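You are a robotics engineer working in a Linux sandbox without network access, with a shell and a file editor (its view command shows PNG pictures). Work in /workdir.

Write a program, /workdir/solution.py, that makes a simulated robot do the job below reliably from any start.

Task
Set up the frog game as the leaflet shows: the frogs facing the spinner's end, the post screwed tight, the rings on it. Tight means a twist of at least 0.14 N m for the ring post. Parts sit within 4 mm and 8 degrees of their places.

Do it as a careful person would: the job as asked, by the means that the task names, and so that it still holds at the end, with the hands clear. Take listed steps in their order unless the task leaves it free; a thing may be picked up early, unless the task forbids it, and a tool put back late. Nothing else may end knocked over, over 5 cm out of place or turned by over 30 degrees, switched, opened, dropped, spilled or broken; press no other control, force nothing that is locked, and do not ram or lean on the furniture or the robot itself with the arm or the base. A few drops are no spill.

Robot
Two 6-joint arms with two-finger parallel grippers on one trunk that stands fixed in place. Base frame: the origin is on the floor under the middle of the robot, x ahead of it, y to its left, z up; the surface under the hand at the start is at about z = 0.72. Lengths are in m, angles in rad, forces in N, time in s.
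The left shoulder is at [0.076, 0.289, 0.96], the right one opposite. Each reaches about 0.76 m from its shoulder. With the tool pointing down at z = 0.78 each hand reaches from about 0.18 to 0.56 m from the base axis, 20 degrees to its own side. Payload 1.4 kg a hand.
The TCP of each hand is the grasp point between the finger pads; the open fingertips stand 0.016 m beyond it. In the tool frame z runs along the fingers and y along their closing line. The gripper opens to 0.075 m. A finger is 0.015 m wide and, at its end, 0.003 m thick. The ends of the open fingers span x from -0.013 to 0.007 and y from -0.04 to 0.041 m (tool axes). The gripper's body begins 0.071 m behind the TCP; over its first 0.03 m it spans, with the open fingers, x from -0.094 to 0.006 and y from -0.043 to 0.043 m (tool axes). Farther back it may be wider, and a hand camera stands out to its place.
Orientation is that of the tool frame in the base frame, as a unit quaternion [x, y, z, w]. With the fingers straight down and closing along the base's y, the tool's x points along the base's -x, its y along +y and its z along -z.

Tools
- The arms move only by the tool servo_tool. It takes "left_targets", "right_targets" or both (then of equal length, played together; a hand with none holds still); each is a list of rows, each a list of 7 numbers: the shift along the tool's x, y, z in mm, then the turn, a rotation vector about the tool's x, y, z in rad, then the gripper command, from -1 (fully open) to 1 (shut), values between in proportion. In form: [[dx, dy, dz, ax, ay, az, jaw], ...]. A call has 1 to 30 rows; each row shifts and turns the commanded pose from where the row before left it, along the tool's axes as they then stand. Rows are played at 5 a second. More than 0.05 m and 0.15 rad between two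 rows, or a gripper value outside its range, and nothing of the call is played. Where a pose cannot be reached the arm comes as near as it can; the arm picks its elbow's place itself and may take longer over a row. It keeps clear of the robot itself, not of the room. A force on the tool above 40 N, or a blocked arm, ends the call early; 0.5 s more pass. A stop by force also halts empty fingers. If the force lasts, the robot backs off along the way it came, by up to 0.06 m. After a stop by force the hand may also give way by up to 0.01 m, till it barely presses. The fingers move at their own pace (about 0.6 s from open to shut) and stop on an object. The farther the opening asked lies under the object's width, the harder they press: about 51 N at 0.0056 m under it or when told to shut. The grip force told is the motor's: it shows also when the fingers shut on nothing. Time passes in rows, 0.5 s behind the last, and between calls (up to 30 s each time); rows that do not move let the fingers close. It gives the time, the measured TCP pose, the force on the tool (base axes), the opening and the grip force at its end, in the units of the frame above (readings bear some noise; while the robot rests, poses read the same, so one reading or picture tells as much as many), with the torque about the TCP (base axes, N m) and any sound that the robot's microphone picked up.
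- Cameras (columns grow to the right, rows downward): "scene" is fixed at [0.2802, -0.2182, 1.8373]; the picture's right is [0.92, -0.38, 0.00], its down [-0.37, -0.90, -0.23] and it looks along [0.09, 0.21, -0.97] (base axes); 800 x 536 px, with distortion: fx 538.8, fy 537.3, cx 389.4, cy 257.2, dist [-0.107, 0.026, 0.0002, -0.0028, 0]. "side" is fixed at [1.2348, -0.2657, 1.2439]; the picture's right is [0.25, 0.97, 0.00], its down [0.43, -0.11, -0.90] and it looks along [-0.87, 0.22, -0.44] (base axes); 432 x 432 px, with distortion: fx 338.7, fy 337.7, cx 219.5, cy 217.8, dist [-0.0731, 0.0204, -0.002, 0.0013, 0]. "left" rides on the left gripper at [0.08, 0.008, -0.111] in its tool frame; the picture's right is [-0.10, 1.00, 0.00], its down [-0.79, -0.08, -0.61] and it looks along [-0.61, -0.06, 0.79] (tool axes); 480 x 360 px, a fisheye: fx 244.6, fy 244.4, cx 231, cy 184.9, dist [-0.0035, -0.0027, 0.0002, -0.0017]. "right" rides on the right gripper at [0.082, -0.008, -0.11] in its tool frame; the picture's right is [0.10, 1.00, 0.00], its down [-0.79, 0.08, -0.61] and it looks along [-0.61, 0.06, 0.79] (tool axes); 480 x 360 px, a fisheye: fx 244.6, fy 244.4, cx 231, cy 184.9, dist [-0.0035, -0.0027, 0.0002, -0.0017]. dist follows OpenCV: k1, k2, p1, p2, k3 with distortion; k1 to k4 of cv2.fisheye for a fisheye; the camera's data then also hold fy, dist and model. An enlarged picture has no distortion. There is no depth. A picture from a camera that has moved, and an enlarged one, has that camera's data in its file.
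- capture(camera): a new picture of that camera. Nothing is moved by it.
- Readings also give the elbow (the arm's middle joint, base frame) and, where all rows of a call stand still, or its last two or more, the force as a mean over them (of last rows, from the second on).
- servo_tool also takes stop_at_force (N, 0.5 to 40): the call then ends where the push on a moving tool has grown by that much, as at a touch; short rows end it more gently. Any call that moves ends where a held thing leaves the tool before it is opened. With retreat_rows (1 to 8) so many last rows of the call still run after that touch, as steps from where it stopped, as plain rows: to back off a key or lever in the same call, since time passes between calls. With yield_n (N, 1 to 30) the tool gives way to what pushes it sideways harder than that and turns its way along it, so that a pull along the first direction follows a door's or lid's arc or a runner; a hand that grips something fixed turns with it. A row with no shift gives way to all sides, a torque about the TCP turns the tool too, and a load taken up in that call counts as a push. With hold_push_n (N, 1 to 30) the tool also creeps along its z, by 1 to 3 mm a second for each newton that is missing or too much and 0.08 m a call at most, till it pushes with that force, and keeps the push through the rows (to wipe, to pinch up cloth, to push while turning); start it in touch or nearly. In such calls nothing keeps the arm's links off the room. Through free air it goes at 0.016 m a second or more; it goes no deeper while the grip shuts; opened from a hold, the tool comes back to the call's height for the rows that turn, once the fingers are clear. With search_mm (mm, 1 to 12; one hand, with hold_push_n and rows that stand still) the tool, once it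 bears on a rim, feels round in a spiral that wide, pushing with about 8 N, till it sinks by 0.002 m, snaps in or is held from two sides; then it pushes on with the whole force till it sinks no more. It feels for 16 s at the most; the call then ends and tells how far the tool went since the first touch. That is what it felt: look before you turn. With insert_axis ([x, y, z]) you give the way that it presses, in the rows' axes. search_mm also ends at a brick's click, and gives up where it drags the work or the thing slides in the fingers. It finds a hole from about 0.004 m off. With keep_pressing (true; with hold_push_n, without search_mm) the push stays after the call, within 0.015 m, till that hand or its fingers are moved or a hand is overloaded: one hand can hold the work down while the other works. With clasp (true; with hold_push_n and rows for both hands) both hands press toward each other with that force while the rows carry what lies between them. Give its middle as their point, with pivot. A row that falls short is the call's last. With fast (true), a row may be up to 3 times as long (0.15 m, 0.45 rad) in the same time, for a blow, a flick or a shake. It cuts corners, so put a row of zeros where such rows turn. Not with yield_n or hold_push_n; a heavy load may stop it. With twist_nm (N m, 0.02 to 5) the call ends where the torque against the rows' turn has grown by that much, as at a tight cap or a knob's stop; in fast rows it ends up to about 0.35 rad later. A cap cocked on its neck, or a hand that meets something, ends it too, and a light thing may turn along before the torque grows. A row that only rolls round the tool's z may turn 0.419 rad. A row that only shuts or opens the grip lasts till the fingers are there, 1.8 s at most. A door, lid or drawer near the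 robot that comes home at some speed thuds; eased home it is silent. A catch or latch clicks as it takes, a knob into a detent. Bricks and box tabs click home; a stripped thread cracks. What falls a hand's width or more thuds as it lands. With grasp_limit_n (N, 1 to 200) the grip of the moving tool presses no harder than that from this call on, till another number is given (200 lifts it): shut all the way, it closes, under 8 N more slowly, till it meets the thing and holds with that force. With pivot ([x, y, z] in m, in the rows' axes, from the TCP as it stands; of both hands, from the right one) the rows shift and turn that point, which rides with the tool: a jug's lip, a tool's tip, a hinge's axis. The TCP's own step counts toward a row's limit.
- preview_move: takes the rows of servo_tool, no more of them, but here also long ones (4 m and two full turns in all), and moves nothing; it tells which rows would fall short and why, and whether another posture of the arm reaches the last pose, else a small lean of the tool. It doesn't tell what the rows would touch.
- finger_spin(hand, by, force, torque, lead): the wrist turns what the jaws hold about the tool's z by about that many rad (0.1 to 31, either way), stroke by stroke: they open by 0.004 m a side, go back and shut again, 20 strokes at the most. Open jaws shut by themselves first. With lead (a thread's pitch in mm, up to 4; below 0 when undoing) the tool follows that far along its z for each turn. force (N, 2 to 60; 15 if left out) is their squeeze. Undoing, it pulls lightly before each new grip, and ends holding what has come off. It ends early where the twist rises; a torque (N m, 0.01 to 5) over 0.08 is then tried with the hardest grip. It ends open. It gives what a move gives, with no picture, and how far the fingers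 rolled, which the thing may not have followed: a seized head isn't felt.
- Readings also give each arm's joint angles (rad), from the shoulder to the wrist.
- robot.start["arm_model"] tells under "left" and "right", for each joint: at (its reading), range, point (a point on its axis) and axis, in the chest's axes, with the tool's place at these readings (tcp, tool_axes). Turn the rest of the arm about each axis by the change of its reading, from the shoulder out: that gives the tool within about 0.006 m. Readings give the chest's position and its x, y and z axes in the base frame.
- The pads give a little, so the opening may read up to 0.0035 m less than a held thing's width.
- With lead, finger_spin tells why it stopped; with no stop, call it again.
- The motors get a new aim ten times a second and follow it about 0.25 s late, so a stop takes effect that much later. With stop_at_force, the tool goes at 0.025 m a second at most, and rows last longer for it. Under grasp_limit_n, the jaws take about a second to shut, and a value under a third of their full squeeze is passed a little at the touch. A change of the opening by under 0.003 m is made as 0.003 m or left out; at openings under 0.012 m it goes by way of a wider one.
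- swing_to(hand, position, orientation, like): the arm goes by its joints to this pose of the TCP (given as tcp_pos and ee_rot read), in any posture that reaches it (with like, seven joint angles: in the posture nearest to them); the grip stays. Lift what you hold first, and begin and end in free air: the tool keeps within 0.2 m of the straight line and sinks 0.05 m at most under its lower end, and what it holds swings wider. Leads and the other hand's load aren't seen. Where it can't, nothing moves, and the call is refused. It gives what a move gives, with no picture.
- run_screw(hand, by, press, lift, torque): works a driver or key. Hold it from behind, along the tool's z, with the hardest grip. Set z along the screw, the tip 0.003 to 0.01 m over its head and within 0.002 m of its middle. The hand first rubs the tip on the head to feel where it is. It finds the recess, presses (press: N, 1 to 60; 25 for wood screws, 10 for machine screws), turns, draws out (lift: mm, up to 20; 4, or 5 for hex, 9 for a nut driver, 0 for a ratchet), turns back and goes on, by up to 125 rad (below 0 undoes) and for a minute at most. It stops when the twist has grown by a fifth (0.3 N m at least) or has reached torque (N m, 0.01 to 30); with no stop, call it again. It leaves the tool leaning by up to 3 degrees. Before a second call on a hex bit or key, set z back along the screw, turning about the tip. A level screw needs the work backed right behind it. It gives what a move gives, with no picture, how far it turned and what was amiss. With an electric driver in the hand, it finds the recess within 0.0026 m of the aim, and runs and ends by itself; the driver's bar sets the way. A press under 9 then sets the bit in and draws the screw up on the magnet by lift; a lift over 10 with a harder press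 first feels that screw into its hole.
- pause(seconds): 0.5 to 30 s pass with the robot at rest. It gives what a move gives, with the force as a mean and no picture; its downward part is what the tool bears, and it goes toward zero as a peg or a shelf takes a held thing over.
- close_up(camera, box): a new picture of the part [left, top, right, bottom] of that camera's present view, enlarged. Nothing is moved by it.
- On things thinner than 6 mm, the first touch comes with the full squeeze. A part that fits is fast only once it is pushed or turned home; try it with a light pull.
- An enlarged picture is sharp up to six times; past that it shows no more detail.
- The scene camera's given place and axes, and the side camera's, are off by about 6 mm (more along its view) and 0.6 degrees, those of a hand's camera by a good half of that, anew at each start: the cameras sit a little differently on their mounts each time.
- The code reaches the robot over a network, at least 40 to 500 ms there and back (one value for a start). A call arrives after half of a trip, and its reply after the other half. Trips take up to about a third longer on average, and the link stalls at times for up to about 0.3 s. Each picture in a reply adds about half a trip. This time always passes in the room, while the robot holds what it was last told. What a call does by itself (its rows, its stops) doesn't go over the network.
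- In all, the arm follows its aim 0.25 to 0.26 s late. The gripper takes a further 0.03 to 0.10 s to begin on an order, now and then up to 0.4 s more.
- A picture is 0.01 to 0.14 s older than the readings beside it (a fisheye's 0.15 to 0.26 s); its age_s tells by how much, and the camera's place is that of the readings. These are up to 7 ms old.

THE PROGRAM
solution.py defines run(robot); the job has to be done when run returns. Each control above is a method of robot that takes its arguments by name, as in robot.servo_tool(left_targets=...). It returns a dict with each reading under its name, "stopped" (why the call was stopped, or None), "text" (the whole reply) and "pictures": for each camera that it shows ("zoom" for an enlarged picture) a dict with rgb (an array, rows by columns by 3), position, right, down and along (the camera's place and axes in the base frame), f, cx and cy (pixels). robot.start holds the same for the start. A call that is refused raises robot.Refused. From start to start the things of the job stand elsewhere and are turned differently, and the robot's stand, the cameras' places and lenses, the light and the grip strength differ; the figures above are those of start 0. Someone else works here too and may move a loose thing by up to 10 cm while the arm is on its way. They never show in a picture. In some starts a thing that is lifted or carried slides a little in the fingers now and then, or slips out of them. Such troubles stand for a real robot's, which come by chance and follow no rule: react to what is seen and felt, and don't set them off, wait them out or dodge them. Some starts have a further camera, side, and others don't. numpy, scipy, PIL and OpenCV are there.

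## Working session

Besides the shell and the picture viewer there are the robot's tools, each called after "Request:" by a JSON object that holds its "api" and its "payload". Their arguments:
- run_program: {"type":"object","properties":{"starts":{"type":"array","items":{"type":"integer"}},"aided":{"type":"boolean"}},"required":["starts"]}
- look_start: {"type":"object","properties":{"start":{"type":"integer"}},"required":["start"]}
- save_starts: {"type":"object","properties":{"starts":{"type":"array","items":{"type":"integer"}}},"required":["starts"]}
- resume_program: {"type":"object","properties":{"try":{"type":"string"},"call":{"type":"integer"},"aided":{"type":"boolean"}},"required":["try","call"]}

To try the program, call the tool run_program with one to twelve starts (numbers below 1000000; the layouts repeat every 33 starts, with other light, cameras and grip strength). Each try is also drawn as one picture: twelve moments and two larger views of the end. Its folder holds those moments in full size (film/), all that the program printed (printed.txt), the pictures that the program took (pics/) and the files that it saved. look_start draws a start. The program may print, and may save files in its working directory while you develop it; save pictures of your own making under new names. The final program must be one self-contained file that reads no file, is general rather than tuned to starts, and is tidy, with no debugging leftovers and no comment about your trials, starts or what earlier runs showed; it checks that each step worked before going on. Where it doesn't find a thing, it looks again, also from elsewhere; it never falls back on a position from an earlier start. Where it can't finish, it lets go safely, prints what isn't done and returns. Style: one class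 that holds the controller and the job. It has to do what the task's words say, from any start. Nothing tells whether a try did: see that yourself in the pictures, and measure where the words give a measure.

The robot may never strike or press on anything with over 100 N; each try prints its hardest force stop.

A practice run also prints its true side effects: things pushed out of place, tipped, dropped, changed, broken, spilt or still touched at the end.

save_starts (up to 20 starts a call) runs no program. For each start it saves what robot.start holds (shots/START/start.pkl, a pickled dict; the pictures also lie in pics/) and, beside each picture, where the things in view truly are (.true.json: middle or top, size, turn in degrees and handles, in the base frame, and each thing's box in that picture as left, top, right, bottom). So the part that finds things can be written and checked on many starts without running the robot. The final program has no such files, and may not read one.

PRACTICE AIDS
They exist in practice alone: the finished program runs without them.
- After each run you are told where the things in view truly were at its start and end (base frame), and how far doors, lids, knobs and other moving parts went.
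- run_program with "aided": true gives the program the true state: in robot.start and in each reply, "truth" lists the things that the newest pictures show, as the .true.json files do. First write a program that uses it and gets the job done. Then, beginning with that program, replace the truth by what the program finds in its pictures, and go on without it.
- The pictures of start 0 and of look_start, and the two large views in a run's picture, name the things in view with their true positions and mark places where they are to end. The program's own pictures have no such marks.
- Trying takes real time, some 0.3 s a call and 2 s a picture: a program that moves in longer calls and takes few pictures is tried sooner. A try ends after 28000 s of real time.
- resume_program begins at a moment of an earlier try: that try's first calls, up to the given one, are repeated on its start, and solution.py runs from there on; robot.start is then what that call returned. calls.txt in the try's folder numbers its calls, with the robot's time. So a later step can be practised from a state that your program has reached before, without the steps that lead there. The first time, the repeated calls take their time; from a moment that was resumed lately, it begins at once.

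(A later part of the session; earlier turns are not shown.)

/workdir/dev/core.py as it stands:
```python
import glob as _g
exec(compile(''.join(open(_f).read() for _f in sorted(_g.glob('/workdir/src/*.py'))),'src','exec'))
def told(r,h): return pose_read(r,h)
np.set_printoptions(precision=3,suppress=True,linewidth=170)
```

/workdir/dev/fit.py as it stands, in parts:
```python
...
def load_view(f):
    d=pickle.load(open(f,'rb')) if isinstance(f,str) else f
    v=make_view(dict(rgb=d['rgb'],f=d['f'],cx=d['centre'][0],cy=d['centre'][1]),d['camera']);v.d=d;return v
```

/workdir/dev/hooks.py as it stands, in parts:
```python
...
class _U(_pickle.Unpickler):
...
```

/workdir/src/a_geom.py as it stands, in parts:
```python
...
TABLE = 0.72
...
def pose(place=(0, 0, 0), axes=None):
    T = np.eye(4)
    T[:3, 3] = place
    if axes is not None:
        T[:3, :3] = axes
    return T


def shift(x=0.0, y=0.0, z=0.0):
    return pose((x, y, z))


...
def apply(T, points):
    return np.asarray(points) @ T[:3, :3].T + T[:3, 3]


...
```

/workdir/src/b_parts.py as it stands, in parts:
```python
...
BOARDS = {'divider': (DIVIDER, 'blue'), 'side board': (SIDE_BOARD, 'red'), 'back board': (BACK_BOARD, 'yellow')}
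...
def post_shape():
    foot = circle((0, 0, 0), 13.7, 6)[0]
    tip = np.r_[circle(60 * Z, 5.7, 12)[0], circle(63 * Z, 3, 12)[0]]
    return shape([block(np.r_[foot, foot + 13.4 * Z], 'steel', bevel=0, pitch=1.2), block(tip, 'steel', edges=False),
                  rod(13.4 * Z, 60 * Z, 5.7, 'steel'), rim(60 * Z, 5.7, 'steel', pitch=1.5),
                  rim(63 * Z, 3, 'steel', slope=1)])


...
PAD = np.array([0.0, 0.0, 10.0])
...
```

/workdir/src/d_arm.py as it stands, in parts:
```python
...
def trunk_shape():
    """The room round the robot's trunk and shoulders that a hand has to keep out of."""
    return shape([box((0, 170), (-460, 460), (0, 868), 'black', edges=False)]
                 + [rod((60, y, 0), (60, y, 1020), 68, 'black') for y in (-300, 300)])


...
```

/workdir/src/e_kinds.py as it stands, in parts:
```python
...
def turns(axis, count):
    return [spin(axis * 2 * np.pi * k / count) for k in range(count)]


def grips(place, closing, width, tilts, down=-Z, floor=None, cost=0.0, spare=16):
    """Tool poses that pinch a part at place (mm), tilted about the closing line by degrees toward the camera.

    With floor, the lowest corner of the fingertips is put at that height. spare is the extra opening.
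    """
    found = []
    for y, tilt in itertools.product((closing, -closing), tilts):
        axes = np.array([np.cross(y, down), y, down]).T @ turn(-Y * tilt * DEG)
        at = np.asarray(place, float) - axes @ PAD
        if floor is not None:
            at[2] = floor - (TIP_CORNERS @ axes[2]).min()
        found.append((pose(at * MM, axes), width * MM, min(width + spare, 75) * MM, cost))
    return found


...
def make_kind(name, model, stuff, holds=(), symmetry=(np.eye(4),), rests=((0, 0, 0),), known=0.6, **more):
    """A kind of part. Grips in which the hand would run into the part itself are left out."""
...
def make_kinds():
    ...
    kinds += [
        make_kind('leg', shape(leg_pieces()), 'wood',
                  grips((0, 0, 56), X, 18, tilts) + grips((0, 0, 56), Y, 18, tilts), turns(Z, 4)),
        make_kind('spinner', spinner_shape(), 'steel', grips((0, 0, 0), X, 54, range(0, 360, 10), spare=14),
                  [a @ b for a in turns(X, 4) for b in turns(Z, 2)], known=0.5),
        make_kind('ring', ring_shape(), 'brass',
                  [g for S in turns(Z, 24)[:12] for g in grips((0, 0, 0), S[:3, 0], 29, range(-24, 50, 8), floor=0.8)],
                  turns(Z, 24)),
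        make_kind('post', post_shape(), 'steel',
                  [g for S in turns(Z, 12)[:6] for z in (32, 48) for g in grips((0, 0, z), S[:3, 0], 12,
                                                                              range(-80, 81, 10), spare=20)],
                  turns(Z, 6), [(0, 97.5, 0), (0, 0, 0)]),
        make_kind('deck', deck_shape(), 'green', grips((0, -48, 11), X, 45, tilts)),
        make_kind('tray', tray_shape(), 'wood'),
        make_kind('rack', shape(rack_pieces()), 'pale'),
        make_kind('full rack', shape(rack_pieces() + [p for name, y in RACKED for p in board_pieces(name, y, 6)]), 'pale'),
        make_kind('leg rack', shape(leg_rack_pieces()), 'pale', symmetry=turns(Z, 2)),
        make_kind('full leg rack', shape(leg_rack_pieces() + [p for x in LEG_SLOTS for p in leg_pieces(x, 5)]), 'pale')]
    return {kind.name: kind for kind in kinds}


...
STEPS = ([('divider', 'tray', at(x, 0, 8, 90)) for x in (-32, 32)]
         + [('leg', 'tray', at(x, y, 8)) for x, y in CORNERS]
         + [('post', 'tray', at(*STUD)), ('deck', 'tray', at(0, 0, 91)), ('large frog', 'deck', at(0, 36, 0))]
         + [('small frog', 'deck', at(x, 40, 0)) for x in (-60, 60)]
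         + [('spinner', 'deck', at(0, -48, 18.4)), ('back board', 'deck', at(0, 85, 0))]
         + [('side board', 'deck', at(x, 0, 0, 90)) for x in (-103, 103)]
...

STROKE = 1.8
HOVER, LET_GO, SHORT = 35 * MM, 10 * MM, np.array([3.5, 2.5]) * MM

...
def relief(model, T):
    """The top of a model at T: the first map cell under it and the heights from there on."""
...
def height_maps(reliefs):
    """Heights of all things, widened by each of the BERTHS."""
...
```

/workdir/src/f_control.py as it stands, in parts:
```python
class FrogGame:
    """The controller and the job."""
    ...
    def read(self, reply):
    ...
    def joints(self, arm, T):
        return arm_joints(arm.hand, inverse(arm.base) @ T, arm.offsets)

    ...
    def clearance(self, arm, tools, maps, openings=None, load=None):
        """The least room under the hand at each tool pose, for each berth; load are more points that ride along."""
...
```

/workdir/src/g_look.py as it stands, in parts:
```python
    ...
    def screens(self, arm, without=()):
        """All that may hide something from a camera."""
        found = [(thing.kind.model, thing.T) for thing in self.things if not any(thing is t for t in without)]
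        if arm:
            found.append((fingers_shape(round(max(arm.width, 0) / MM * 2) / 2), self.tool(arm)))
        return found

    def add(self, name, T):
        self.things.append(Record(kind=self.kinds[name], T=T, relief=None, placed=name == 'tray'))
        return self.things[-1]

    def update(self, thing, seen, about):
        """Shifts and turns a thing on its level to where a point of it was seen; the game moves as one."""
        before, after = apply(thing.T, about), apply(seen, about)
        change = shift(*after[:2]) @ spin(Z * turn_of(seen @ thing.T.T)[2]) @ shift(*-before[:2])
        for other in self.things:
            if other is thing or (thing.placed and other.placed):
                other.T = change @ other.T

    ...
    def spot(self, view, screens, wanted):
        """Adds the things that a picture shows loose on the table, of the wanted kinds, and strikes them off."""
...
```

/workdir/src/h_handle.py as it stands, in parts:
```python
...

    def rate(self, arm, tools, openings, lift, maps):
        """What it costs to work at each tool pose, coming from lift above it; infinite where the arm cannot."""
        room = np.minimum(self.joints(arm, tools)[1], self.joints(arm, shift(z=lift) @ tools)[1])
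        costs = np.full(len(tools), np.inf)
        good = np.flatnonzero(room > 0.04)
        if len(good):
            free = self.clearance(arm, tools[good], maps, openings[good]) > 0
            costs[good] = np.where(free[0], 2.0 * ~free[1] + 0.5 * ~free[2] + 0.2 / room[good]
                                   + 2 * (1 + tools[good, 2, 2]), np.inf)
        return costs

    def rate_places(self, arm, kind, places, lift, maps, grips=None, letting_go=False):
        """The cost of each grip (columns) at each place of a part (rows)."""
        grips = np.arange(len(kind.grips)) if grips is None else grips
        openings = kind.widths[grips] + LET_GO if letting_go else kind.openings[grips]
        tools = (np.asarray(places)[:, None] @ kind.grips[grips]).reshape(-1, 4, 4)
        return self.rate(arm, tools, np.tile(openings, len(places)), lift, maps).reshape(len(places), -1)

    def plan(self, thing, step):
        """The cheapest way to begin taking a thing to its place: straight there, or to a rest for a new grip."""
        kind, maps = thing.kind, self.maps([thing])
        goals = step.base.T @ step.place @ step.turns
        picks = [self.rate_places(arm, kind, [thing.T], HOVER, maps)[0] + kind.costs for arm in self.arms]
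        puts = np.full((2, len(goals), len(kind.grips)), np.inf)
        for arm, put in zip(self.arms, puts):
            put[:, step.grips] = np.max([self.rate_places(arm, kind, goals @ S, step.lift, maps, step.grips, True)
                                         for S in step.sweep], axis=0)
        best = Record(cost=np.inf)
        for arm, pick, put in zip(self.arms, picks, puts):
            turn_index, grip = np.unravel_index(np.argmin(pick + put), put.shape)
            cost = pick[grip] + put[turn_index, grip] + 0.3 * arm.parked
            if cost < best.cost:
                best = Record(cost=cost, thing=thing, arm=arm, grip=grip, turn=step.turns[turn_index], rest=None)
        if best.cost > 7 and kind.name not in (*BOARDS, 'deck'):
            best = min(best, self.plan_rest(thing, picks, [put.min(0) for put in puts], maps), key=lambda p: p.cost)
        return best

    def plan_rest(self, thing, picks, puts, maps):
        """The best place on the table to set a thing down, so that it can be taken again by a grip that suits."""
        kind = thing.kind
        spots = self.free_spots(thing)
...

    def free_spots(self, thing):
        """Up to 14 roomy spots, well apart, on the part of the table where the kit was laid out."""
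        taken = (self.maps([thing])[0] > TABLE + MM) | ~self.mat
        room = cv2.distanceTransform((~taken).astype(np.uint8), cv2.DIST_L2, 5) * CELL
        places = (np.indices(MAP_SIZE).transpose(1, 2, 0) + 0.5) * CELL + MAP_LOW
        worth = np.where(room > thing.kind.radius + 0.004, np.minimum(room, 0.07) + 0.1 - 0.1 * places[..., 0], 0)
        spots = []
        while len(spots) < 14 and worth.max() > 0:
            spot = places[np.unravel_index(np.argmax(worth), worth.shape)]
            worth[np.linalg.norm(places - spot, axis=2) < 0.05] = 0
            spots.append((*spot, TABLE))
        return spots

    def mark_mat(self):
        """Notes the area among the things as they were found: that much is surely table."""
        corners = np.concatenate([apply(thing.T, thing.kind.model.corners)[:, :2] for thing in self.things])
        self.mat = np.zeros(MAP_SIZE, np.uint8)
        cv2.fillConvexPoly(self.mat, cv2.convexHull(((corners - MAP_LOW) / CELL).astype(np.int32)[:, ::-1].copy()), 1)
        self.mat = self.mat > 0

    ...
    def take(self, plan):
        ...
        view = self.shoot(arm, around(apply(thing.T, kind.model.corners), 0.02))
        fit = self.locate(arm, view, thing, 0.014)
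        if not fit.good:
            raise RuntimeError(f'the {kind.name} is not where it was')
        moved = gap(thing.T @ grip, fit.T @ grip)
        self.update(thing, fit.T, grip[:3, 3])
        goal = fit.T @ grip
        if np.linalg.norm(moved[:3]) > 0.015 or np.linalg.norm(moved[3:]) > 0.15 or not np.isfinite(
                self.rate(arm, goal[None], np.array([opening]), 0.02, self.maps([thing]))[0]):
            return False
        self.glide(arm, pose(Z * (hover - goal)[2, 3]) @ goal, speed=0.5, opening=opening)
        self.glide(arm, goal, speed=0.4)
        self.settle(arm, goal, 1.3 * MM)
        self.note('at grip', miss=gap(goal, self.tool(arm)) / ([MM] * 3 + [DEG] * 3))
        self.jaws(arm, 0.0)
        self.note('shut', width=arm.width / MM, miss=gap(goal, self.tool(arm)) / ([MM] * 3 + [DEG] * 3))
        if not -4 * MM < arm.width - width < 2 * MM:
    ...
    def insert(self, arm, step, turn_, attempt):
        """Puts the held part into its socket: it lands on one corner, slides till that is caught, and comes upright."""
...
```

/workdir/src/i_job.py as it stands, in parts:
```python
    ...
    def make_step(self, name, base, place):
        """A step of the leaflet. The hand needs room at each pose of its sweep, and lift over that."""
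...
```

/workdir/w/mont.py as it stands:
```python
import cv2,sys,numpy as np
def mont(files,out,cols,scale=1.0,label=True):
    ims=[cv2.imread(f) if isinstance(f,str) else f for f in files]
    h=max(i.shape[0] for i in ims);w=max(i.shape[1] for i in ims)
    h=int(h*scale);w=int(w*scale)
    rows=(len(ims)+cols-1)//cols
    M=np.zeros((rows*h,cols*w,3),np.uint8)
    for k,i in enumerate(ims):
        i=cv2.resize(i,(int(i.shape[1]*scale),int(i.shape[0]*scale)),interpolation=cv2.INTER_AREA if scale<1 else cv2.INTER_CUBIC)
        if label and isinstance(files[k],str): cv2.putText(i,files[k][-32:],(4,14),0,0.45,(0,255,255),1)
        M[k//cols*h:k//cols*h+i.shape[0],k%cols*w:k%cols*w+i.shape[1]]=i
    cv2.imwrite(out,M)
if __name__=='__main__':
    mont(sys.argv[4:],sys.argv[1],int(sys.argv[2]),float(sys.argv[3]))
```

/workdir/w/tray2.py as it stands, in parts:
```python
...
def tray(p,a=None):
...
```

```bash
cd /workdir && cat runs/027_start0/trace.txt | tail -20; cat > w/ck.py <<'EOF'
"""load a checkpoint offline"""
import sys,os,pickle,glob
import numpy as np
def load(f,mod='solution'):
    sys.path.insert(0,'/workdir')
    cwd=os.getcwd();os.makedirs('/tmp/ck',exist_ok=True);os.chdir('/tmp/ck')
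    S=__import__(mod);os.chdir(cwd)
    g=S.FrogGame.__new__(S.FrogGame);g.kinds=S.make_kinds()
    u=S._U(open(f,'rb'));u.kinds=g.kinds;n,tag,st=u.load();vars(g).update(st);g.plate=S.relief(S.trunk_shape(),np.eye(4))
    for t in g.things:t.relief=None
    if abs(g.tray.T[2,3]-S.TABLE)<0.001:
        for t in g.things:
            if t.placed:t.T=S.shift(z=0.002)@t.T
        for a in g.arms:a.base=S.shift(z=0.002)@a.base
    g.note=lambda *a,**k:None
    return S,g
EOF
cat > w/t1.py <<'EOF'
from ck import *
S,g=load('/workdir/runs/025_start0/ck_0284_6_531.80.pkl')
for t in g.things: print(t.kind.name,t.placed,np.round(t.T[:3,3],3),np.round(t.T[:3,2],2))
step=g.make_step(*S.STEPS[6]);kind=step.kind
print(len(kind.grips),step.grips)
thing=[t for t in g.things if t.kind is kind][0]
maps=g.maps([thing])
goals=step.base.T@step.place@step.turns
for arm in g.arms:
    pick=g.rate_places(arm,kind,[thing.T],S.HOVER,maps)[0]
    print(arm.hand,'picks',np.isfinite(pick).sum())
    for Sw in step.sweep:
        print(np.round(g.rate_places(arm,kind,goals@Sw,step.lift,maps,step.grips,True),1).ravel())
EOF
cd w && python3 t1.py
```

```text
resumed /workdir/runs/025_start0/ck_0284_6_531.80.pkl
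Traceback (most recent call last):
  File "solution.py", line 1779, in run
    plan=g.fetch(step)
  File "solution.py", line 1677, in fetch
    raise RuntimeError(f'no way was found to take the {step.kind.name} to its place')
RuntimeError: no way was found to take the post to its place

tray True [ 0.46 -0.    0.72] [0. 0. 1.]
deck False [0.48 0.29 0.75] [0. 0. 1.]
rack False [ 0.54 -0.25  0.72] [0. 0. 1.]
divider True [ 0.46 -0.04  0.73] [0. 0. 1.]
divider True [0.46 0.03 0.73] [0. 0. 1.]
side board False [ 0.54 -0.25  0.73] [0. 0. 1.]
side board False [ 0.53 -0.29  0.73] [0. 0. 1.]
back board False [ 0.52 -0.33  0.73] [0. 0. 1.]
leg rack False [0.3  0.24 0.72] [0. 0. 1.]
leg True [0.37 0.1  0.73] [0. 0. 1.]
leg True [ 0.37 -0.11  0.73] [0. 0. 1.]
leg True [ 0.54 -0.11  0.73] [0. 0. 1.]
leg True [0.54 0.1  0.73] [0. 0. 1.]
small frog False [ 0.42 -0.4   0.72] [0. 0. 1.]
small frog False [ 0.41 -0.18  0.72] [0. 0. 1.]
ring False [ 0.33 -0.26  0.72] [0. 0. 1.]
ring False [ 0.4  -0.28  0.72] [0. 0. 1.]
ring False [ 0.28 -0.21  0.72] [0. 0. 1.]
spinner False [ 0.34 -0.36  0.73] [0. 0. 1.]
ring False [ 0.56 -0.47  0.72] [0. 0. 1.]
large frog False [ 0.63 -0.42  0.72] [0. 0. 1.]
post False [ 0.5  -0.38  0.73] [ 0.99  0.03 -0.13]
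396 [ 40  57 106 123 172 189 238 255 304 321 370 387]
left picks 0
[1.4 inf 0.7 1.1 0.9 inf 1.8 inf inf inf inf inf 0.6 3.2 0.8 1.8 1.1 inf inf inf inf inf inf inf 0.7 1.1 0.9 inf 1.8 inf inf inf inf inf inf 1.4 0.8 1.8 1.1 inf inf inf
 inf inf inf inf 3.2 0.6]
[inf inf 0.7 inf 0.7 0.8 1.  inf 3.9 inf inf inf inf inf 0.7 3.1 0.9 inf 1.2 inf inf inf inf inf 0.7 inf 0.7 0.8 1.  inf 3.9 inf inf inf inf inf 0.7 3.1 0.9 inf 1.2 inf
 inf inf inf inf inf inf]
[inf inf inf inf 0.6 3.2 0.8 1.6 1.1 inf inf inf inf inf 1.6 inf 0.7 1.1 0.9 inf 1.8 inf inf inf inf inf 0.6 3.2 0.8 1.6 1.1 inf inf inf inf inf 1.6 inf 0.7 1.1 0.9 inf
 1.8 inf inf inf inf inf]
[inf inf inf inf inf inf 0.6 3.2 0.9 inf 1.2 inf inf inf inf inf 0.8 inf 0.7 0.7 1.  inf 3.9 inf inf inf inf inf 0.6 3.2 0.9 inf 1.2 inf inf inf inf inf 0.8 inf 0.7 0.7
 1.  inf 3.9 inf inf inf]
[inf 1.8 inf inf inf inf 1.8 inf 0.7 1.1 0.9 inf inf inf inf inf inf inf 0.6 3.2 0.8 1.4 1.1 inf inf inf inf inf 1.8 inf 0.7 1.1 0.9 inf 1.8 inf inf inf inf inf 0.6 3.2
 0.8 1.4 1.1 inf inf inf]
[inf 1.  inf 3.9 inf inf inf inf 0.8 inf 0.7 0.7 inf 1.2 inf inf inf inf inf inf 0.6 3.2 0.9 inf inf 3.9 inf inf inf inf 0.8 inf 0.7 0.7 1.  inf inf inf inf inf inf inf
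 0.6 3.2 0.9 inf 1.2 inf]
right picks 0
[inf inf inf 0.9 inf 0.4 inf 0.3 inf 0.4 inf inf inf 2.9 inf 0.4 inf 0.3 inf 0.3 inf 0.9 inf inf inf 0.9 inf 0.4 inf 0.3 inf 0.4 inf inf inf inf inf 0.4 inf 0.3 inf 0.3
 inf 0.9 inf inf 2.9 inf]
[inf inf inf inf inf 0.4 inf 0.4 4.3 0.3 inf 0.6 inf inf inf 2.9 inf 0.4 inf 0.3 inf 0.3 inf 2.3 inf inf inf 0.4 inf 0.4 4.3 0.3 inf 0.6 inf inf inf 2.9 inf 0.4 inf 0.3
 inf 0.3 inf 2.3 inf inf]
[0.9 inf inf inf inf 2.9 inf 0.4 inf 0.3 inf 0.3 inf inf inf inf inf 0.9 inf 0.4 inf 0.3 inf 0.4 inf inf inf 2.9 inf 0.4 inf 0.3 inf 0.3 inf 0.9 inf inf inf 0.9 inf 0.4
 inf 0.3 inf 0.4 inf inf]
[0.3 inf 2.  inf inf inf inf 2.9 inf 0.4 inf 0.3 0.5 inf inf inf inf inf inf 0.4 inf 0.4 4.5 0.3 2.  inf inf inf inf 2.9 inf 0.4 inf 0.3 inf 0.3 inf inf inf inf inf 0.4
 inf 0.4 4.5 0.3 inf 0.5]
[0.3 inf 0.4 inf inf inf inf inf inf 0.9 inf 0.4 0.3 inf 0.8 inf inf inf inf 2.9 inf 0.4 inf 0.3 0.4 inf inf inf inf inf inf 0.9 inf 0.4 inf 0.3 0.8 inf inf inf inf 2.9
 inf 0.4 inf 0.3 inf 0.3]
[0.4 inf 0.3 4.9 0.5 inf inf inf inf inf inf 0.4 0.3 inf 0.3 inf 1.7 inf inf inf inf 2.9 inf 0.4 0.3 4.9 0.5 inf inf inf inf inf inf 0.4 inf 0.4 0.3 inf 1.7 inf inf inf
 inf 2.9 inf 0.4 inf 0.3]
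```

```bash
cd /workdir && cat w/small.py w/feas.py; ls shots; ls w/*.pkl
```

```text
import sys,time;sys.path[:0]=['dev','w']
from fit import *
class R:pass
r=R();r.start=pickle.load(open('shots/0/start.pkl','rb'));g=FrogGame(r)
def go(s):
    V,things=pickle.load(open(f'runs/{"012" if s else "011"}_start{s}/scene.pkl','rb'))
    g.things=[];[g.add(n,T) for n,T in things];t0=time.time();out=[]
    g.note=lambda tag,v,m,f,at:out.append(f'{tag[5:10]} {f.support:.2f}'+(f'({f.share:.1f})' if f.share<.95 else ''))
    wanted=['ring']*4+['small frog']*2+['large frog','post','spinner']
    for d in V:g.spot(load_view(d),g.screens(None),wanted)
    print(s,round(time.time()-t0,1),' '.join(out),wanted)
for s in map(int,sys.argv[1:]):go(s)
import sys,json,time;sys.path.insert(0,'/workdir/dev')
from fit import *
t=time.time();K=make_kinds();print(time.time()-t,{k:None if v.grips is None else len(v.grips) for k,v in K.items()})
HP={h:hand_points(h) for h in HANDS}
def rate(h,tools,openings,lift,maps):
    room=np.minimum(arm_joints(h,tools)[1],arm_joints(h,shift(z=lift)@tools)[1])
    cost=np.full(len(tools),np.inf);ok=np.flatnonzero(room>0.05)
    if len(ok):
        H=HP[h];P=(H.points+H.opening*openings[ok,None,None])@tools[ok,:3,:3].transpose(0,2,1)+tools[ok,None,:3,3]
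        free=(headroom(maps,P)-H.margin).min(-1)>0
        cost[ok]=np.where(free[0],1.5*~free[1]+0.4*~free[2]+0.2/room[ok]+(1+tools[ok,2,2])*2,np.inf)
    return cost,room
def world(s):
    T=json.load(open(f'shots/{s}/pics/000_scene.true.json'))['things'];W=[]
    for t in T:
        n=t['name'];k=[b for a,b in(('deck','deck'),('divider','divider'),('side','side board'),('back','back board'),('leg','leg'),('large','large frog'),('small','small frog'),('spinner','spinner'),('ring','ring')) if a in n][0]
        z=t['foot_top_z'][0]+{'deck':.008,'spinner':.0105}.get(k,0)
        W.append(Record(kind=K[k],T=pose([*t['centre'][:2],z],turn(Z*t['yaw']*DEG))))
    red=max([w for w in W if w.kind.name=='side board'],key=lambda w:w.T[1,3]);W.append(Record(kind=K['rack'],T=shift(z=-.006)@red.T))
    legs=[w.T for w in W if w.kind.name=='leg'];W.append(Record(kind=K['leg rack'],T=pose([*np.mean([l[:2,3] for l in legs],0),.72],legs[0][:3,:3])))
    d=[w for w in W if w.kind.name=='deck'][0];W.append(Record(kind=K['tray'],T=pose([*TR[s],.72],turn(Z*-np.pi/2))))
    return W
try:TR=pickle.load(open('w/trays.pkl','rb'))
except Exception:
    TR={}
    for s in range(12):
        c=pickle.load(open(f'shots/{s}/start.pkl','rb'))['pictures']['scene'];Km=np.array([[c['f'],0,c['cx']],[0,c['fy'],c['cy']],[0,0,1]]);K2=np.array([[c['f']*2,0,c['cx']*2],[0,c['f']*2,c['cy']*2],[0,0,1]])
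        m1,m2=cv2.initUndistortRectifyMap(Km,np.array(c['dist'],float),None,K2,(1600,1072),cv2.CV_32FC1)
        v=make_view({**c,'rgb':cv2.remap(c['rgb'],m1,m2,cv2.INTER_CUBIC),'f':c['f']*2,'cx':c['cx']*2,'cy':c['cy']*2})
        d=[t for t in json.load(open(f'shots/{s}/pics/000_scene.true.json'))['things'] if 'deck' in t['name']][0]['centre']
        W=pose([d[0]-.015,d[1]-.295,.72],turn(Z*-np.pi/2));sc,U=slide(v,K['tray'].model,inverse(v.told)@W,50,2);U=v.told@U
        TR[s]=U[:2,3]+(U[:2,3]-v.told[:2,3])*(U[2,3]-.72)/(v.told[2,3]-U[2,3]);print(s,round(sc,2),TR[s],TR[s]-d[:2])
    pickle.dump(TR,open('w/trays.pkl','wb'))
def at(x,y,z,a=0):return pose(np.array([x,y,z])*MM,turn(Z*a*DEG))
STEPS=[('divider',at(s*32,0,8,90),.04) for s in(-1,1)]+[('leg',at(x,y,8),.04) for x,y in CORNERS]+[('deck',at(0,0,96),.03),('large frog',at(0,36,98),.03),('small frog',at(-60,40,98),.03),('small frog',at(60,40,98),.03),('spinner',at(0,-48,114.4),.03),('back board',at(0,85,96),.032),('side board',at(-103,0,96,90),.025),('side board',at(103,0,96,90),.025),('ring',at(*STUD[:2],40),.04)]
if __name__=='__main__':
  pull=np.array([float(a) for a in sys.argv[1:4]]) if len(sys.argv)>3 else np.zeros(3)
  for s in range(12):
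    W=world(s);tray=W[-1];tray.T=pose(tray.T[:3,3]+[*pull[:2]*MM,0],turn(Z*pull[2]*DEG)@tray.T[:3,:3]);out=[]
    for w in W:w.done=False;w.rel=relief(w.kind.model,w.T)
    for name,G,lift in STEPS:
        k=K[name];G=tray.T@G;best=(np.inf,None,'');fl=''
        for w in [w for w in W if w.kind is k and not w.done]:
            maps=height_maps([o.rel for o in W if o is not w])
            for h in HANDS:
                a,_=rate(h,w.T@k.grips,k.openings,.04,maps)
                b,_=rate(h,(G@k.symmetry[:,None]@k.grips).reshape(-1,4,4),np.tile(k.widths+.006,len(k.symmetry)),lift,maps);b=b.reshape(len(k.symmetry),-1).min(0)
                c=a+b+k.costs;i=np.argmin(c)
                if np.isfinite(a).any():fl+=h[0]
                if np.isfinite(b).any():fl+=h[0].upper()
                if c[i]<best[0] or best[1] is None:best=(c[i],w,f'{h[0]}{c[i]:.0f}/{np.degrees(np.arccos(-(w.T@k.grips[i])[2,2])):.0f}')
        out.append(name[:2]+':'+(best[2] if np.isfinite(best[0]) else '['+''.join(sorted(set(fl)))+']'))
        w=best[1];w.T=G;w.done=True;w.rel=relief(k.model,G)
    print(s,tray.T[:2,3].round(2),' '.join(out))
0
1
10
11
2
3
4
5
6
7
8
9
w/body.pkl
w/cal.pkl
w/cal2.pkl
w/fing.pkl
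w/trays.pkl
```

```bash
cd /workdir && cat dev/fit.py | head -30; cat > w/mkworlds.py <<'EOF'
import sys,time;sys.path[:0]=['dev','w']
from fit import *
class R:pass
r=R();r.start=pickle.load(open('shots/0/start.pkl','rb'));g=FrogGame(r)
W={}
for s in range(12):
    V,things=pickle.load(open(f'runs/{"012" if s else "011"}_start{s}/scene.pkl','rb'))
    g.things=[];[g.add(n,T) for n,T in things]
    g.note=lambda *a,**k:None
    wanted=['ring']*4+['small frog']*2+['large frog','post','spinner']
    for d in V:g.spot(load_view(d),g.screens(None),wanted)
    W[s]=[(t.kind.name,t.T) for t in g.things];print(s,wanted,[np.round(t.T[:3,3],3) for t in g.things if t.kind.name in('post','tray')])
pickle.dump(W,open('w/worlds.pkl','wb'))
EOF
python3 w/mkworlds.py
```

```text
import sys;sys.path.insert(0,'/workdir/dev');sys.path.insert(0,'/workdir/w')
from core import *
from scipy.spatial import cKDTree
from mont import mont
import pickle
def draw(view,model,T,screens=(),s=2,img=None,col=None,gamma=1):
    im=cv2.resize(view.rgb[...,::-1],None,fx=s,fy=s,interpolation=cv2.INTER_CUBIC) if img is None else img
    if gamma!=1: im=(255*(im/255.)**gamma).astype(np.uint8)
    e=seen_edges(view,model,T,screens)
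    for uv,n,k in zip(e.uv,e.normal,e.kind):
        q=(uv+0.5)*s-0.5;t=n[::-1]*[1,-1]*1.2
        cv2.line(im,tuple(np.round((q-t)*16).astype(int)),tuple(np.round((q+t)*16).astype(int)),col or ((255,0,255) if k else (255,255,0)),1,cv2.LINE_AA,4)
    return im
def bundle(fn,p,free,groups,blurs=(6,4,3,2,1.5,1,1),sig=3.0,kinds=(0,1)):
    """groups: Record(T,prior,trust,pics=[Record(view,arg,pre(optional 4x4),screens)]); model=fn(p,arg); pose in camera = pre@T"""
    p=dict(p);p0=dict(p);n=len(free)
    for blur in blurs:
        cache={}
        def M(k,arg):
            if (k,arg) not in cache: cache[k,arg]=fn(p if k is None else {**p,k:p[k]+0.02},arg)
            return cache[k,arg]
        data=[]
        for gi,g in enumerate(groups):
            for c in g.pics:
                T=getattr(c,'pre',np.eye(4))@g.T
                e=seen_edges(c.view,M(None,c.arg),T,getattr(c,'screens',()))
                if len(e.uv)<5:continue
                off,worth=edge_candidates(c.view,e,int(2.5*blur+2));worth=worth*np.isin(e.kind,kinds)[:,None];D=[]
                for k in free:
                    e2=seen_edges(c.view,M(k,c.arg),T,());d,i=cKDTree(np.c_[e2.uv,e2.normal*10]).query(np.c_[e.uv,e.normal*10])
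0 ['ring', 'ring'] [array([ 0.457, -0.005,  0.72 ]), array([ 0.5  , -0.383,  0.735])]
1 ['ring'] [array([0.442, 0.06 , 0.72 ]), array([ 0.595, -0.386,  0.735])]
2 ['small frog', 'large frog'] [array([0.515, 0.089, 0.72 ]), array([ 0.465, -0.23 ,  0.735])]
3 ['ring'] [array([0.417, 0.104, 0.72 ]), array([ 0.25 , -0.195,  0.735])]
4 [] [array([0.493, 0.097, 0.72 ]), array([ 0.272, -0.335,  0.735])]
5 ['ring'] [array([0.513, 0.158, 0.72 ]), array([ 0.647, -0.23 ,  0.735])]
6 ['ring'] [array([0.509, 0.002, 0.72 ]), array([ 0.408, -0.232,  0.735])]
7 [] [array([0.517, 0.152, 0.72 ]), array([ 0.319, -0.251,  0.735])]
8 ['ring'] [array([0.459, 0.103, 0.72 ]), array([ 0.632, -0.281,  0.735])]
9 ['ring'] [array([0.45 , 0.005, 0.72 ]), array([ 0.263, -0.412,  0.735])]
10 ['ring'] [array([0.512, 0.055, 0.72 ]), array([ 0.62 , -0.371,  0.735])]
11 [] [array([ 0.568, -0.005,  0.72 ]), array([ 0.536, -0.309,  0.735])]
```

View /workdir/start0/pics/000_scene.png

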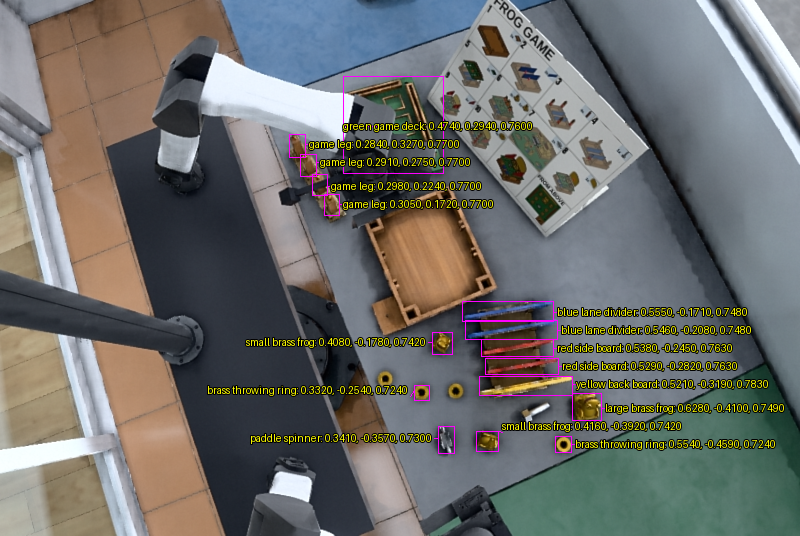

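```bash
cd /workdir && python3 - <<'EOF'
import re
p='src/h_handle.py';s=open(p).read()
a=s.index("    def rate(self");b=s.index("    def free_spots")
new='''    def rate(self, arm, tools, openings, lift, maps):
        """What it costs to work at each tool pose, coming from lift above it; infinite where the arm cannot."""
        costs = np.full(len(tools), np.inf)
        good = np.flatnonzero(tools[:, 2, 2] < -0.1)
        room = np.minimum(self.joints(arm, tools[good])[1], self.joints(arm, shift(z=lift) @ tools[good])[1])
        good, room = good[room > 0.04], room[room > 0.04]
        for first in range(0, len(good), 500):
            some = good[first:first + 500]
            free = self.clearance(arm, tools[some], maps, openings[some]) > 0
            costs[some] = np.where(free[0], 2.0 * ~free[1] + 0.5 * ~free[2] + 0.2 / room[first:first + 500]
                                   + 2 * (1 + tools[some, 2, 2]), np.inf)
        return costs

    def rate_places(self, arm, kind, places, lift, maps, grips=slice(None), letting_go=False):
        """The cost of each grip (columns) at each place of a part (rows)."""
        openings = kind.widths[grips] + LET_GO if letting_go else kind.openings[grips]
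        tools = (np.asarray(places)[:, None] @ kind.grips[grips]).reshape(-1, 4, 4)
        return self.rate(arm, tools, np.tile(openings, len(places)), lift, maps).reshape(len(places), -1)

    def rate_step(self, step, maps):
        """The cost of a step for each arm, turn of the part and grip."""
        puts = np.full((2, len(step.turns), len(step.kind.grips)), np.inf)
        goals = step.base.T @ step.place @ step.turns
        for arm, put in zip(self.arms, puts):
            put[:, step.grips] = np.max([self.rate_places(arm, step.kind, goals @ S, step.lift, maps, step.grips, True)
                                         for S in step.sweep], axis=0)
        return puts

    def plan(self, thing, step):
        """The cheapest way to begin taking a thing to its place: straight there, or to a rest for a new grip."""
        kind, maps = thing.kind, self.maps([thing])
        picks = np.array([self.rate_places(arm, kind, [thing.T], HOVER, maps) + kind.costs + 0.3 * arm.parked
                          for arm in self.arms])
        puts = self.rate_step(step, maps)
        side, way, grip = np.unravel_index(np.argmin(picks + puts), puts.shape)
        best = Record(cost=(picks + puts).min(), thing=thing, arm=self.arms[side], grip=grip, turn=step.turns[way], rest=None)
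        if best.cost > 7 and kind.name not in (*BOARDS, 'deck') and np.isfinite(picks).any():
            rests, table = self.rate_rests(thing, maps)
            onward = (table + puts.min(1, keepdims=True)).min((0, 2))
            for _ in range(2 if len(rests) else 0):
                via = table + onward[:, None] + REGRIP
                if (picks + via).min() < best.cost:
                    side, way, grip = np.unravel_index(np.argmin(picks + via), via.shape)
                    best = Record(cost=(picks + via).min(), thing=thing, arm=self.arms[side], grip=grip, rest=rests[way])
                onward = (table + via.min(1, keepdims=True)).min((0, 2))
        return best

    def rate_rests(self, thing, maps):
        """Poses in which a thing could be set down on the table, and their costs for each arm, pose and grip."""
        kind, spots = thing.kind, self.free_spots(thing)
        rests, table = [], []
        for rest in kind.rests:
            tools = rest @ kind.grips
            grips = np.flatnonzero((tools[:, 2, 2] < -0.1) & (self.clearance(
                self.arms[0], shift(z=TABLE) @ tools, height_maps([]), kind.openings)[0] > 0))
            places = np.array([pose(spot) @ S @ shift(*-apply(rest, kind.middle)[:2]) @ rest
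                               for spot in spots for S in turns(Z, 12)]).reshape(-1, 4, 4)
            costs = np.full((2, len(places), len(tools)), np.inf)
            for arm, cost in zip(self.arms, costs if spots else ()):
                cost[:, grips] = self.rate_places(arm, kind, places, HOVER, maps, grips) + kind.costs[grips]
            rests.append(places)
            table.append(costs)
        return np.concatenate(rests), np.concatenate(table, 1)

'''
s=s[:a]+new+s[b:]
s=s.replace("Up to 14 roomy","Up to 10 roomy").replace("len(spots) < 14","len(spots) < 10")
open(p,'w').write(s)
p='src/e_kinds.py';s=open(p).read()
s=s.replace("STROKE = 1.8\n","STROKE, REGRIP = 1.8, 2.5\n")
old=s[s.index("        make_kind('post'"):s.index("        make_kind('deck'")]
s=s.replace(old,'''        make_kind('post', post_shape(), 'steel',
                  [g for S in turns(Z, 24)[:12] for z in (30, 48)
                   for g in grips((0, 0, z), S[:3, 0], 12, range(-80, 81, 10), spare=16)]
                  + [g for S in turns(Z, 24) for g in grips((0, 0, 31.5), Z, 63, [0], S[:3, 0], cost=2.5, depth=13)],
                  turns(Z, 6), [(0, 97.5, 0), (0, 0, 0)]),
''')
s=s.replace("def grips(place, closing, width, tilts, down=-Z, floor=None, cost=0.0, spare=16):","def grips(place, closing, width, tilts, down=-Z, floor=None, cost=0.0, spare=16, depth=PAD[2]):")
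s=s.replace("at = np.asarray(place, float) - axes @ PAD","at = np.asarray(place, float) - axes[:, 2] * depth")
open(p,'w').write(s)
EOF
cat > w/plan.py <<'EOF'
import sys,time;sys.path[:0]=['dev','w']
from fit import *
class R:pass
r=R();r.start=pickle.load(open('shots/0/start.pkl','rb'));g=FrogGame(r)
g.note=lambda *a,**k:None
W=pickle.load(open('w/worlds.pkl','rb'))
def world(s):
    g.things=[];[g.add(n,T) for n,T in W[s]]
    g.tray=g.things[0];g.deck=g.things[1];g.tray.T=shift(z=0.722-g.tray.T[2,3])@g.tray.T
    g.mark_mat()
def job(s,only=None,first=0):
    out=[];t0=time.time()
    for i,row in enumerate(STEPS):
        step=g.make_step(*row);txt=''
        loose=[t for t in g.things if t.kind is step.kind and not t.placed]
        if not loose:continue
        plan=Record(thing=loose[0])
        if only is None or i in only:
          for k in range(4):
            plan=min((g.plan(t,step) for t in loose),key=lambda p:p.cost)
            if not np.isfinite(plan.cost):
                maps=g.maps([plan.thing])
                txt+='['+''.join(a.hand[0] for a in g.arms if np.isfinite(g.rate_places(a,step.kind,[plan.thing.T],HOVER,maps)).any())+''.join(a.hand[0].upper() for a,p in zip(g.arms,g.rate_step(step,maps)) if np.isfinite(p).any())+']';break
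            txt+=f"{plan.arm.hand[0]}{plan.cost:.0f}/{np.degrees(np.arccos(-(plan.thing.T@step.kind.grips[plan.grip])[2,2])):.0f}"
            if plan.rest is None:break
            plan.thing.T=plan.rest;txt+='>'
          out.append(row[0][:2]+':'+txt)
        plan.thing.T=step.base.T@step.place;plan.thing.placed=True
    print(s,f'{time.time()-t0:.0f}s',' '.join(out),flush=True)
if __name__=='__main__':
    only=eval(sys.argv[1]) if len(sys.argv)>1 else None
    for s in (eval(sys.argv[2]) if len(sys.argv)>2 else range(12)):world(s);job(s,only)
EOF
python3 build.py p12; cat build.py; cat dev/core.py | head -3; python3 w/plan.py "[6]"
```

```text
1809 lines
import sys,glob
src=''.join(open(f).read() for f in sorted(glob.glob('/workdir/src/*.py')))
if len(sys.argv)>1:
    src+='\n\n'+open('/workdir/dev/hooks.py').read()+'\n\n'+open(f'/workdir/dev/{sys.argv[1]}.py').read()
open('/workdir/solution.py','w').write(src)
compile(src,'s','exec');print(src.count('\n'),'lines')
import glob as _g
exec(compile(''.join(open(_f).read() for _f in sorted(_g.glob('/workdir/src/*.py'))),'src','exec'))
def told(r,h): return pose_read(r,h)
0 5s po:r18/8>r8/48>r3/0
1 2s po:r6/48>r1/0
2 3s po:r11/18>r8/48>r3/0
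3 4s po:r15/17>r7/48>r1/0
4 3s po:r10/18>r6/48>r2/0
5 1s po:[]
6 3s po:r16/17>r8/48>r3/0
7 2s po:[r]
8 0s po:[R]
9 4s po:r11/18>r8/48>r3/0
10 3s po:r19/31>r8/48>r4/0
11 0s po:[R]
```

Request:
{"api": "resume_program", "payload": {"try": "025_start0", "call": 284}}

```text
start 0: the program ran to its end; ended at 588 s after 24 calls; force stops 0; side effects: none; picture: runs/028_start0/film.png
truly, at the start (base frame, m): green game deck middle [0.474, 0.294, 0.76], turned -96.0 degrees; blue lane divider middle [0.555, -0.171, 0.748], turned -13.0 degrees; red side board middle [0.538, -0.245, 0.763], turned -13.0 degrees; blue lane divider middle [0.546, -0.208, 0.748], turned -13.0 degrees; red side board middle [0.529, -0.282, 0.763], turned -13.0 degrees; yellow back board middle [0.521, -0.319, 0.783], turned -13.0 degrees; game leg middle [0.284, 0.327, 0.77], turned -82.0 degrees; game leg middle [0.291, 0.275, 0.77], turned -82.0 degrees; game leg middle [0.298, 0.224, 0.77], turned -82.0 degrees; game leg middle [0.305, 0.172, 0.77], turned -82.0 degrees; large brass frog middle [0.628, -0.41, 0.749], turned 162.0 degrees; small brass frog middle [0.416, -0.392, 0.742], turned 47.0 degrees; small brass frog middle [0.408, -0.178, 0.742], turned -52.0 degrees; paddle spinner middle [0.341, -0.357, 0.73], turned -96.0 degrees; brass throwing ring middle [0.332, -0.254, 0.724], turned -20.0 degrees; brass throwing ring middle [0.554, -0.459, 0.724], turned -103.0 degrees
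truly, at the end (base frame, m): green game deck middle [0.474, 0.294, 0.76], turned -96.0 degrees; blue lane divider middle [0.454, -0.032, 0.752], turned 0.0 degrees; red side board middle [0.538, -0.245, 0.763], turned -13.0 degrees; blue lane divider middle [0.454, 0.032, 0.752], turned 0.0 degrees; red side board middle [0.529, -0.282, 0.763], turned -13.0 degrees; yellow back board middle [0.521, -0.319, 0.783], turned -13.0 degrees; game leg middle [0.372, 0.103, 0.775], turned -180.0 degrees; game leg middle [0.372, -0.103, 0.775], turned -89.0 degrees; game leg middle [0.538, -0.104, 0.775], turned 180.0 degrees; game leg middle [0.538, 0.103, 0.775], turned 1.0 degrees; large brass frog middle [0.628, -0.41, 0.749], turned 162.0 degrees; small brass frog middle [0.416, -0.392, 0.742], turned 47.0 degrees; small brass frog middle [0.408, -0.178, 0.742], turned -52.0 degrees; paddle spinner middle [0.341, -0.357, 0.73], turned -96.0 degrees; brass throwing ring middle [0.332, -0.254, 0.724], turned -20.0 degrees; brass throwing ring middle [0.554, -0.459, 0.724], turned -103.0 degrees
FAILED the post could not be taken
```

```bash
cd /workdir && cat runs/028_start0/trace.txt | cut -c1-900
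```

```text
resumed /workdir/runs/025_start0/ck_0284_6_531.80.pkl
[284 532s] plan post hand=right cost=16.99 rest=True tilt=7.5
[287 544s] locate post sup=0.68 n=44 sh=0.24 off=[ 0.18 -1.72 -0.32 -0.49  0.32  1.98]
[289 548s] at grip miss=[-0.08 -0.5  -0.41  0.   -0.1   0.02]
[290 549s] shut width=61.2 miss=[-0.03 -0.91 -0.31  0.07  0.14 -0.03]
[294 561s] held post sup=0.87 n=181 sh=0.90 off=[ 2.64 -0.89  0.44 -0.01  0.24 -0.46] slid=False
[298 568s] plan post hand=right cost=7.63 rest=True tilt=47.5
[300 574s] locate post sup=0.87 n=199 sh=1.00 off=[ 2.18  1.39 -2.47  0.54  0.07  0.23]
[300 574s] plan post hand=right cost=7.63 rest=True tilt=47.5
[302 577s] locate post sup=0.88 n=199 sh=1.00 off=[ 1.32 -0.36 -0.49  0.06  0.18  0.39]
[302 577s] plan post hand=right cost=7.63 rest=True tilt=47.5
[304 581s] locate post sup=0.88 n=199 sh=1.00 off=[ 1.79 -0.05 -0.02 -0.17  0.14  0.22]
[304 581s] plan post hand=right cost=7.63 rest=True tilt=47.5
[306 584s] locate post sup=0.87 n=199 sh=1.00 off=[ 1.41  0.19  0.49 -0.06  0.15  0.22]
[306 584s] plan post hand=right cost=7.63 rest=True tilt=47.5
[308 588s] locate post sup=0.87 n=199 sh=1.00 off=[ 1.28 -0.08  0.09 -0.04  0.12  0.31]
Traceback (most recent call last):
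  File "solution.py", line 1785, in run
    plan=g.fetch(step)
  File "solution.py", line 1690, in fetch
    raise RuntimeError(f'the {step.kind.name} could not be taken')
RuntimeError: the post could not be taken
```

```bash
cd /workdir && python3 - <<'EOF'
p='src/h_handle.py';s=open(p).read()
s=s.replace("self.rate(arm, goal[None], np.array([opening]), 0.02, self.maps([thing]))[0]):","self.rate_places(arm, kind, [thing.T], 0.02, self.maps([thing]), [plan.grip])[0, 0]):")
open(p,'w').write(s)
EOF
python3 build.py p12; python3 w/mont.py /tmp/m.png 3 0.7 runs/028_start0/v0287.jpg runs/028_start0/v0294.jpg runs/028_start0/v0300.jpg
```

```text
1809 lines
```

View /tmp/m.png

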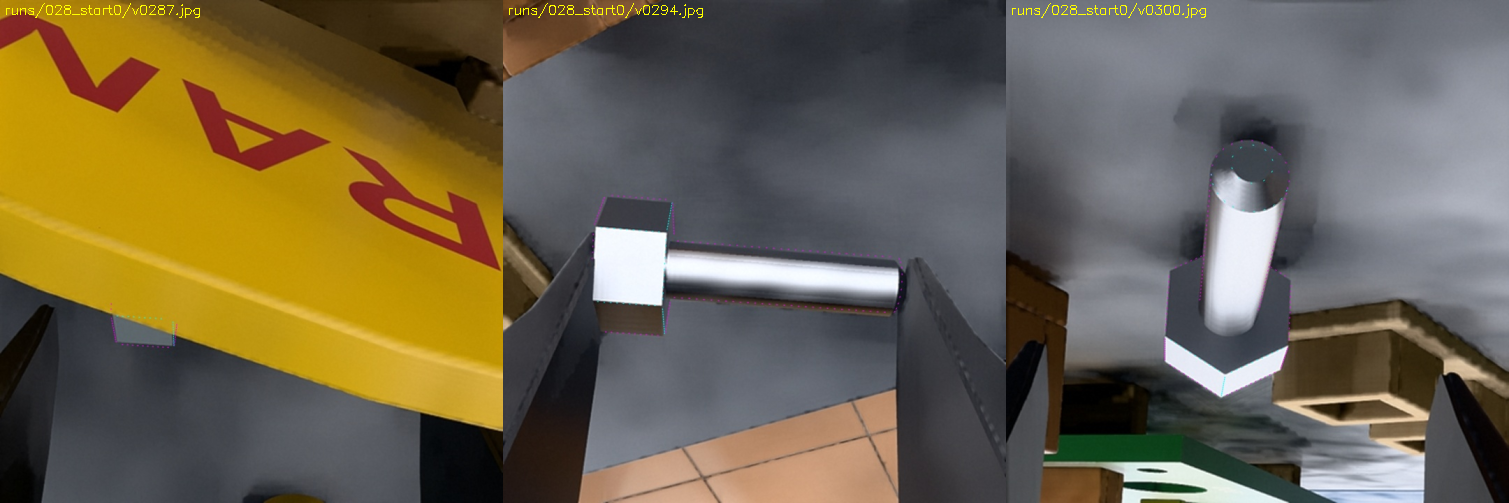

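Request:
{"api": "resume_program", "payload": {"try": "025_start0", "call": 284}}

```text
start 0: the program ran to its end; ended at 888 s after 56 calls; force stops 0; side effects: rana post is still touched; rana leg1 is still touched; picture: runs/029_start0/film.png
truly, at the start (base frame, m): green game deck middle [0.474, 0.294, 0.76], turned -96.0 degrees; blue lane divider middle [0.555, -0.171, 0.748], turned -13.0 degrees; red side board middle [0.538, -0.245, 0.763], turned -13.0 degrees; blue lane divider middle [0.546, -0.208, 0.748], turned -13.0 degrees; red side board middle [0.529, -0.282, 0.763], turned -13.0 degrees; yellow back board middle [0.521, -0.319, 0.783], turned -13.0 degrees; game leg middle [0.284, 0.327, 0.77], turned -82.0 degrees; game leg middle [0.291, 0.275, 0.77], turned -82.0 degrees; game leg middle [0.298, 0.224, 0.77], turned -82.0 degrees; game leg middle [0.305, 0.172, 0.77], turned -82.0 degrees; large brass frog middle [0.628, -0.41, 0.749], turned 162.0 degrees; small brass frog middle [0.416, -0.392, 0.742], turned 47.0 degrees; small brass frog middle [0.408, -0.178, 0.742], turned -52.0 degrees; paddle spinner middle [0.341, -0.357, 0.73], turned -96.0 degrees; brass throwing ring middle [0.332, -0.254, 0.724], turned -20.0 degrees; brass throwing ring middle [0.554, -0.459, 0.724], turned -103.0 degrees
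truly, at the end (base frame, m): green game deck middle [0.474, 0.294, 0.76], turned -96.0 degrees; blue lane divider middle [0.455, -0.035, 0.752], turned 0.0 degrees; red side board middle [0.538, -0.245, 0.763], turned -13.0 degrees; blue lane divider middle [0.456, 0.029, 0.752], turned 0.0 degrees; red side board middle [0.529, -0.282, 0.763], turned -13.0 degrees; yellow back board middle [0.521, -0.319, 0.783], turned -13.0 degrees; game leg middle [0.374, 0.101, 0.775], turned 180.0 degrees; game leg middle [0.37, -0.107, 0.776], turned -90.0 degrees; game leg middle [0.539, -0.106, 0.775], turned 180.0 degrees; game leg middle [0.54, 0.1, 0.775], turned 0.0 degrees; large brass frog middle [0.628, -0.41, 0.749], turned 162.0 degrees; small brass frog middle [0.416, -0.392, 0.742], turned 47.0 degrees; small brass frog middle [0.408, -0.178, 0.742], turned -52.0 degrees; paddle spinner middle [0.341, -0.357, 0.73], turned -96.0 degrees; brass throwing ring middle [0.332, -0.254, 0.724], turned -20.0 degrees; brass throwing ring middle [0.554, -0.459, 0.724], turned -103.0 degrees
```

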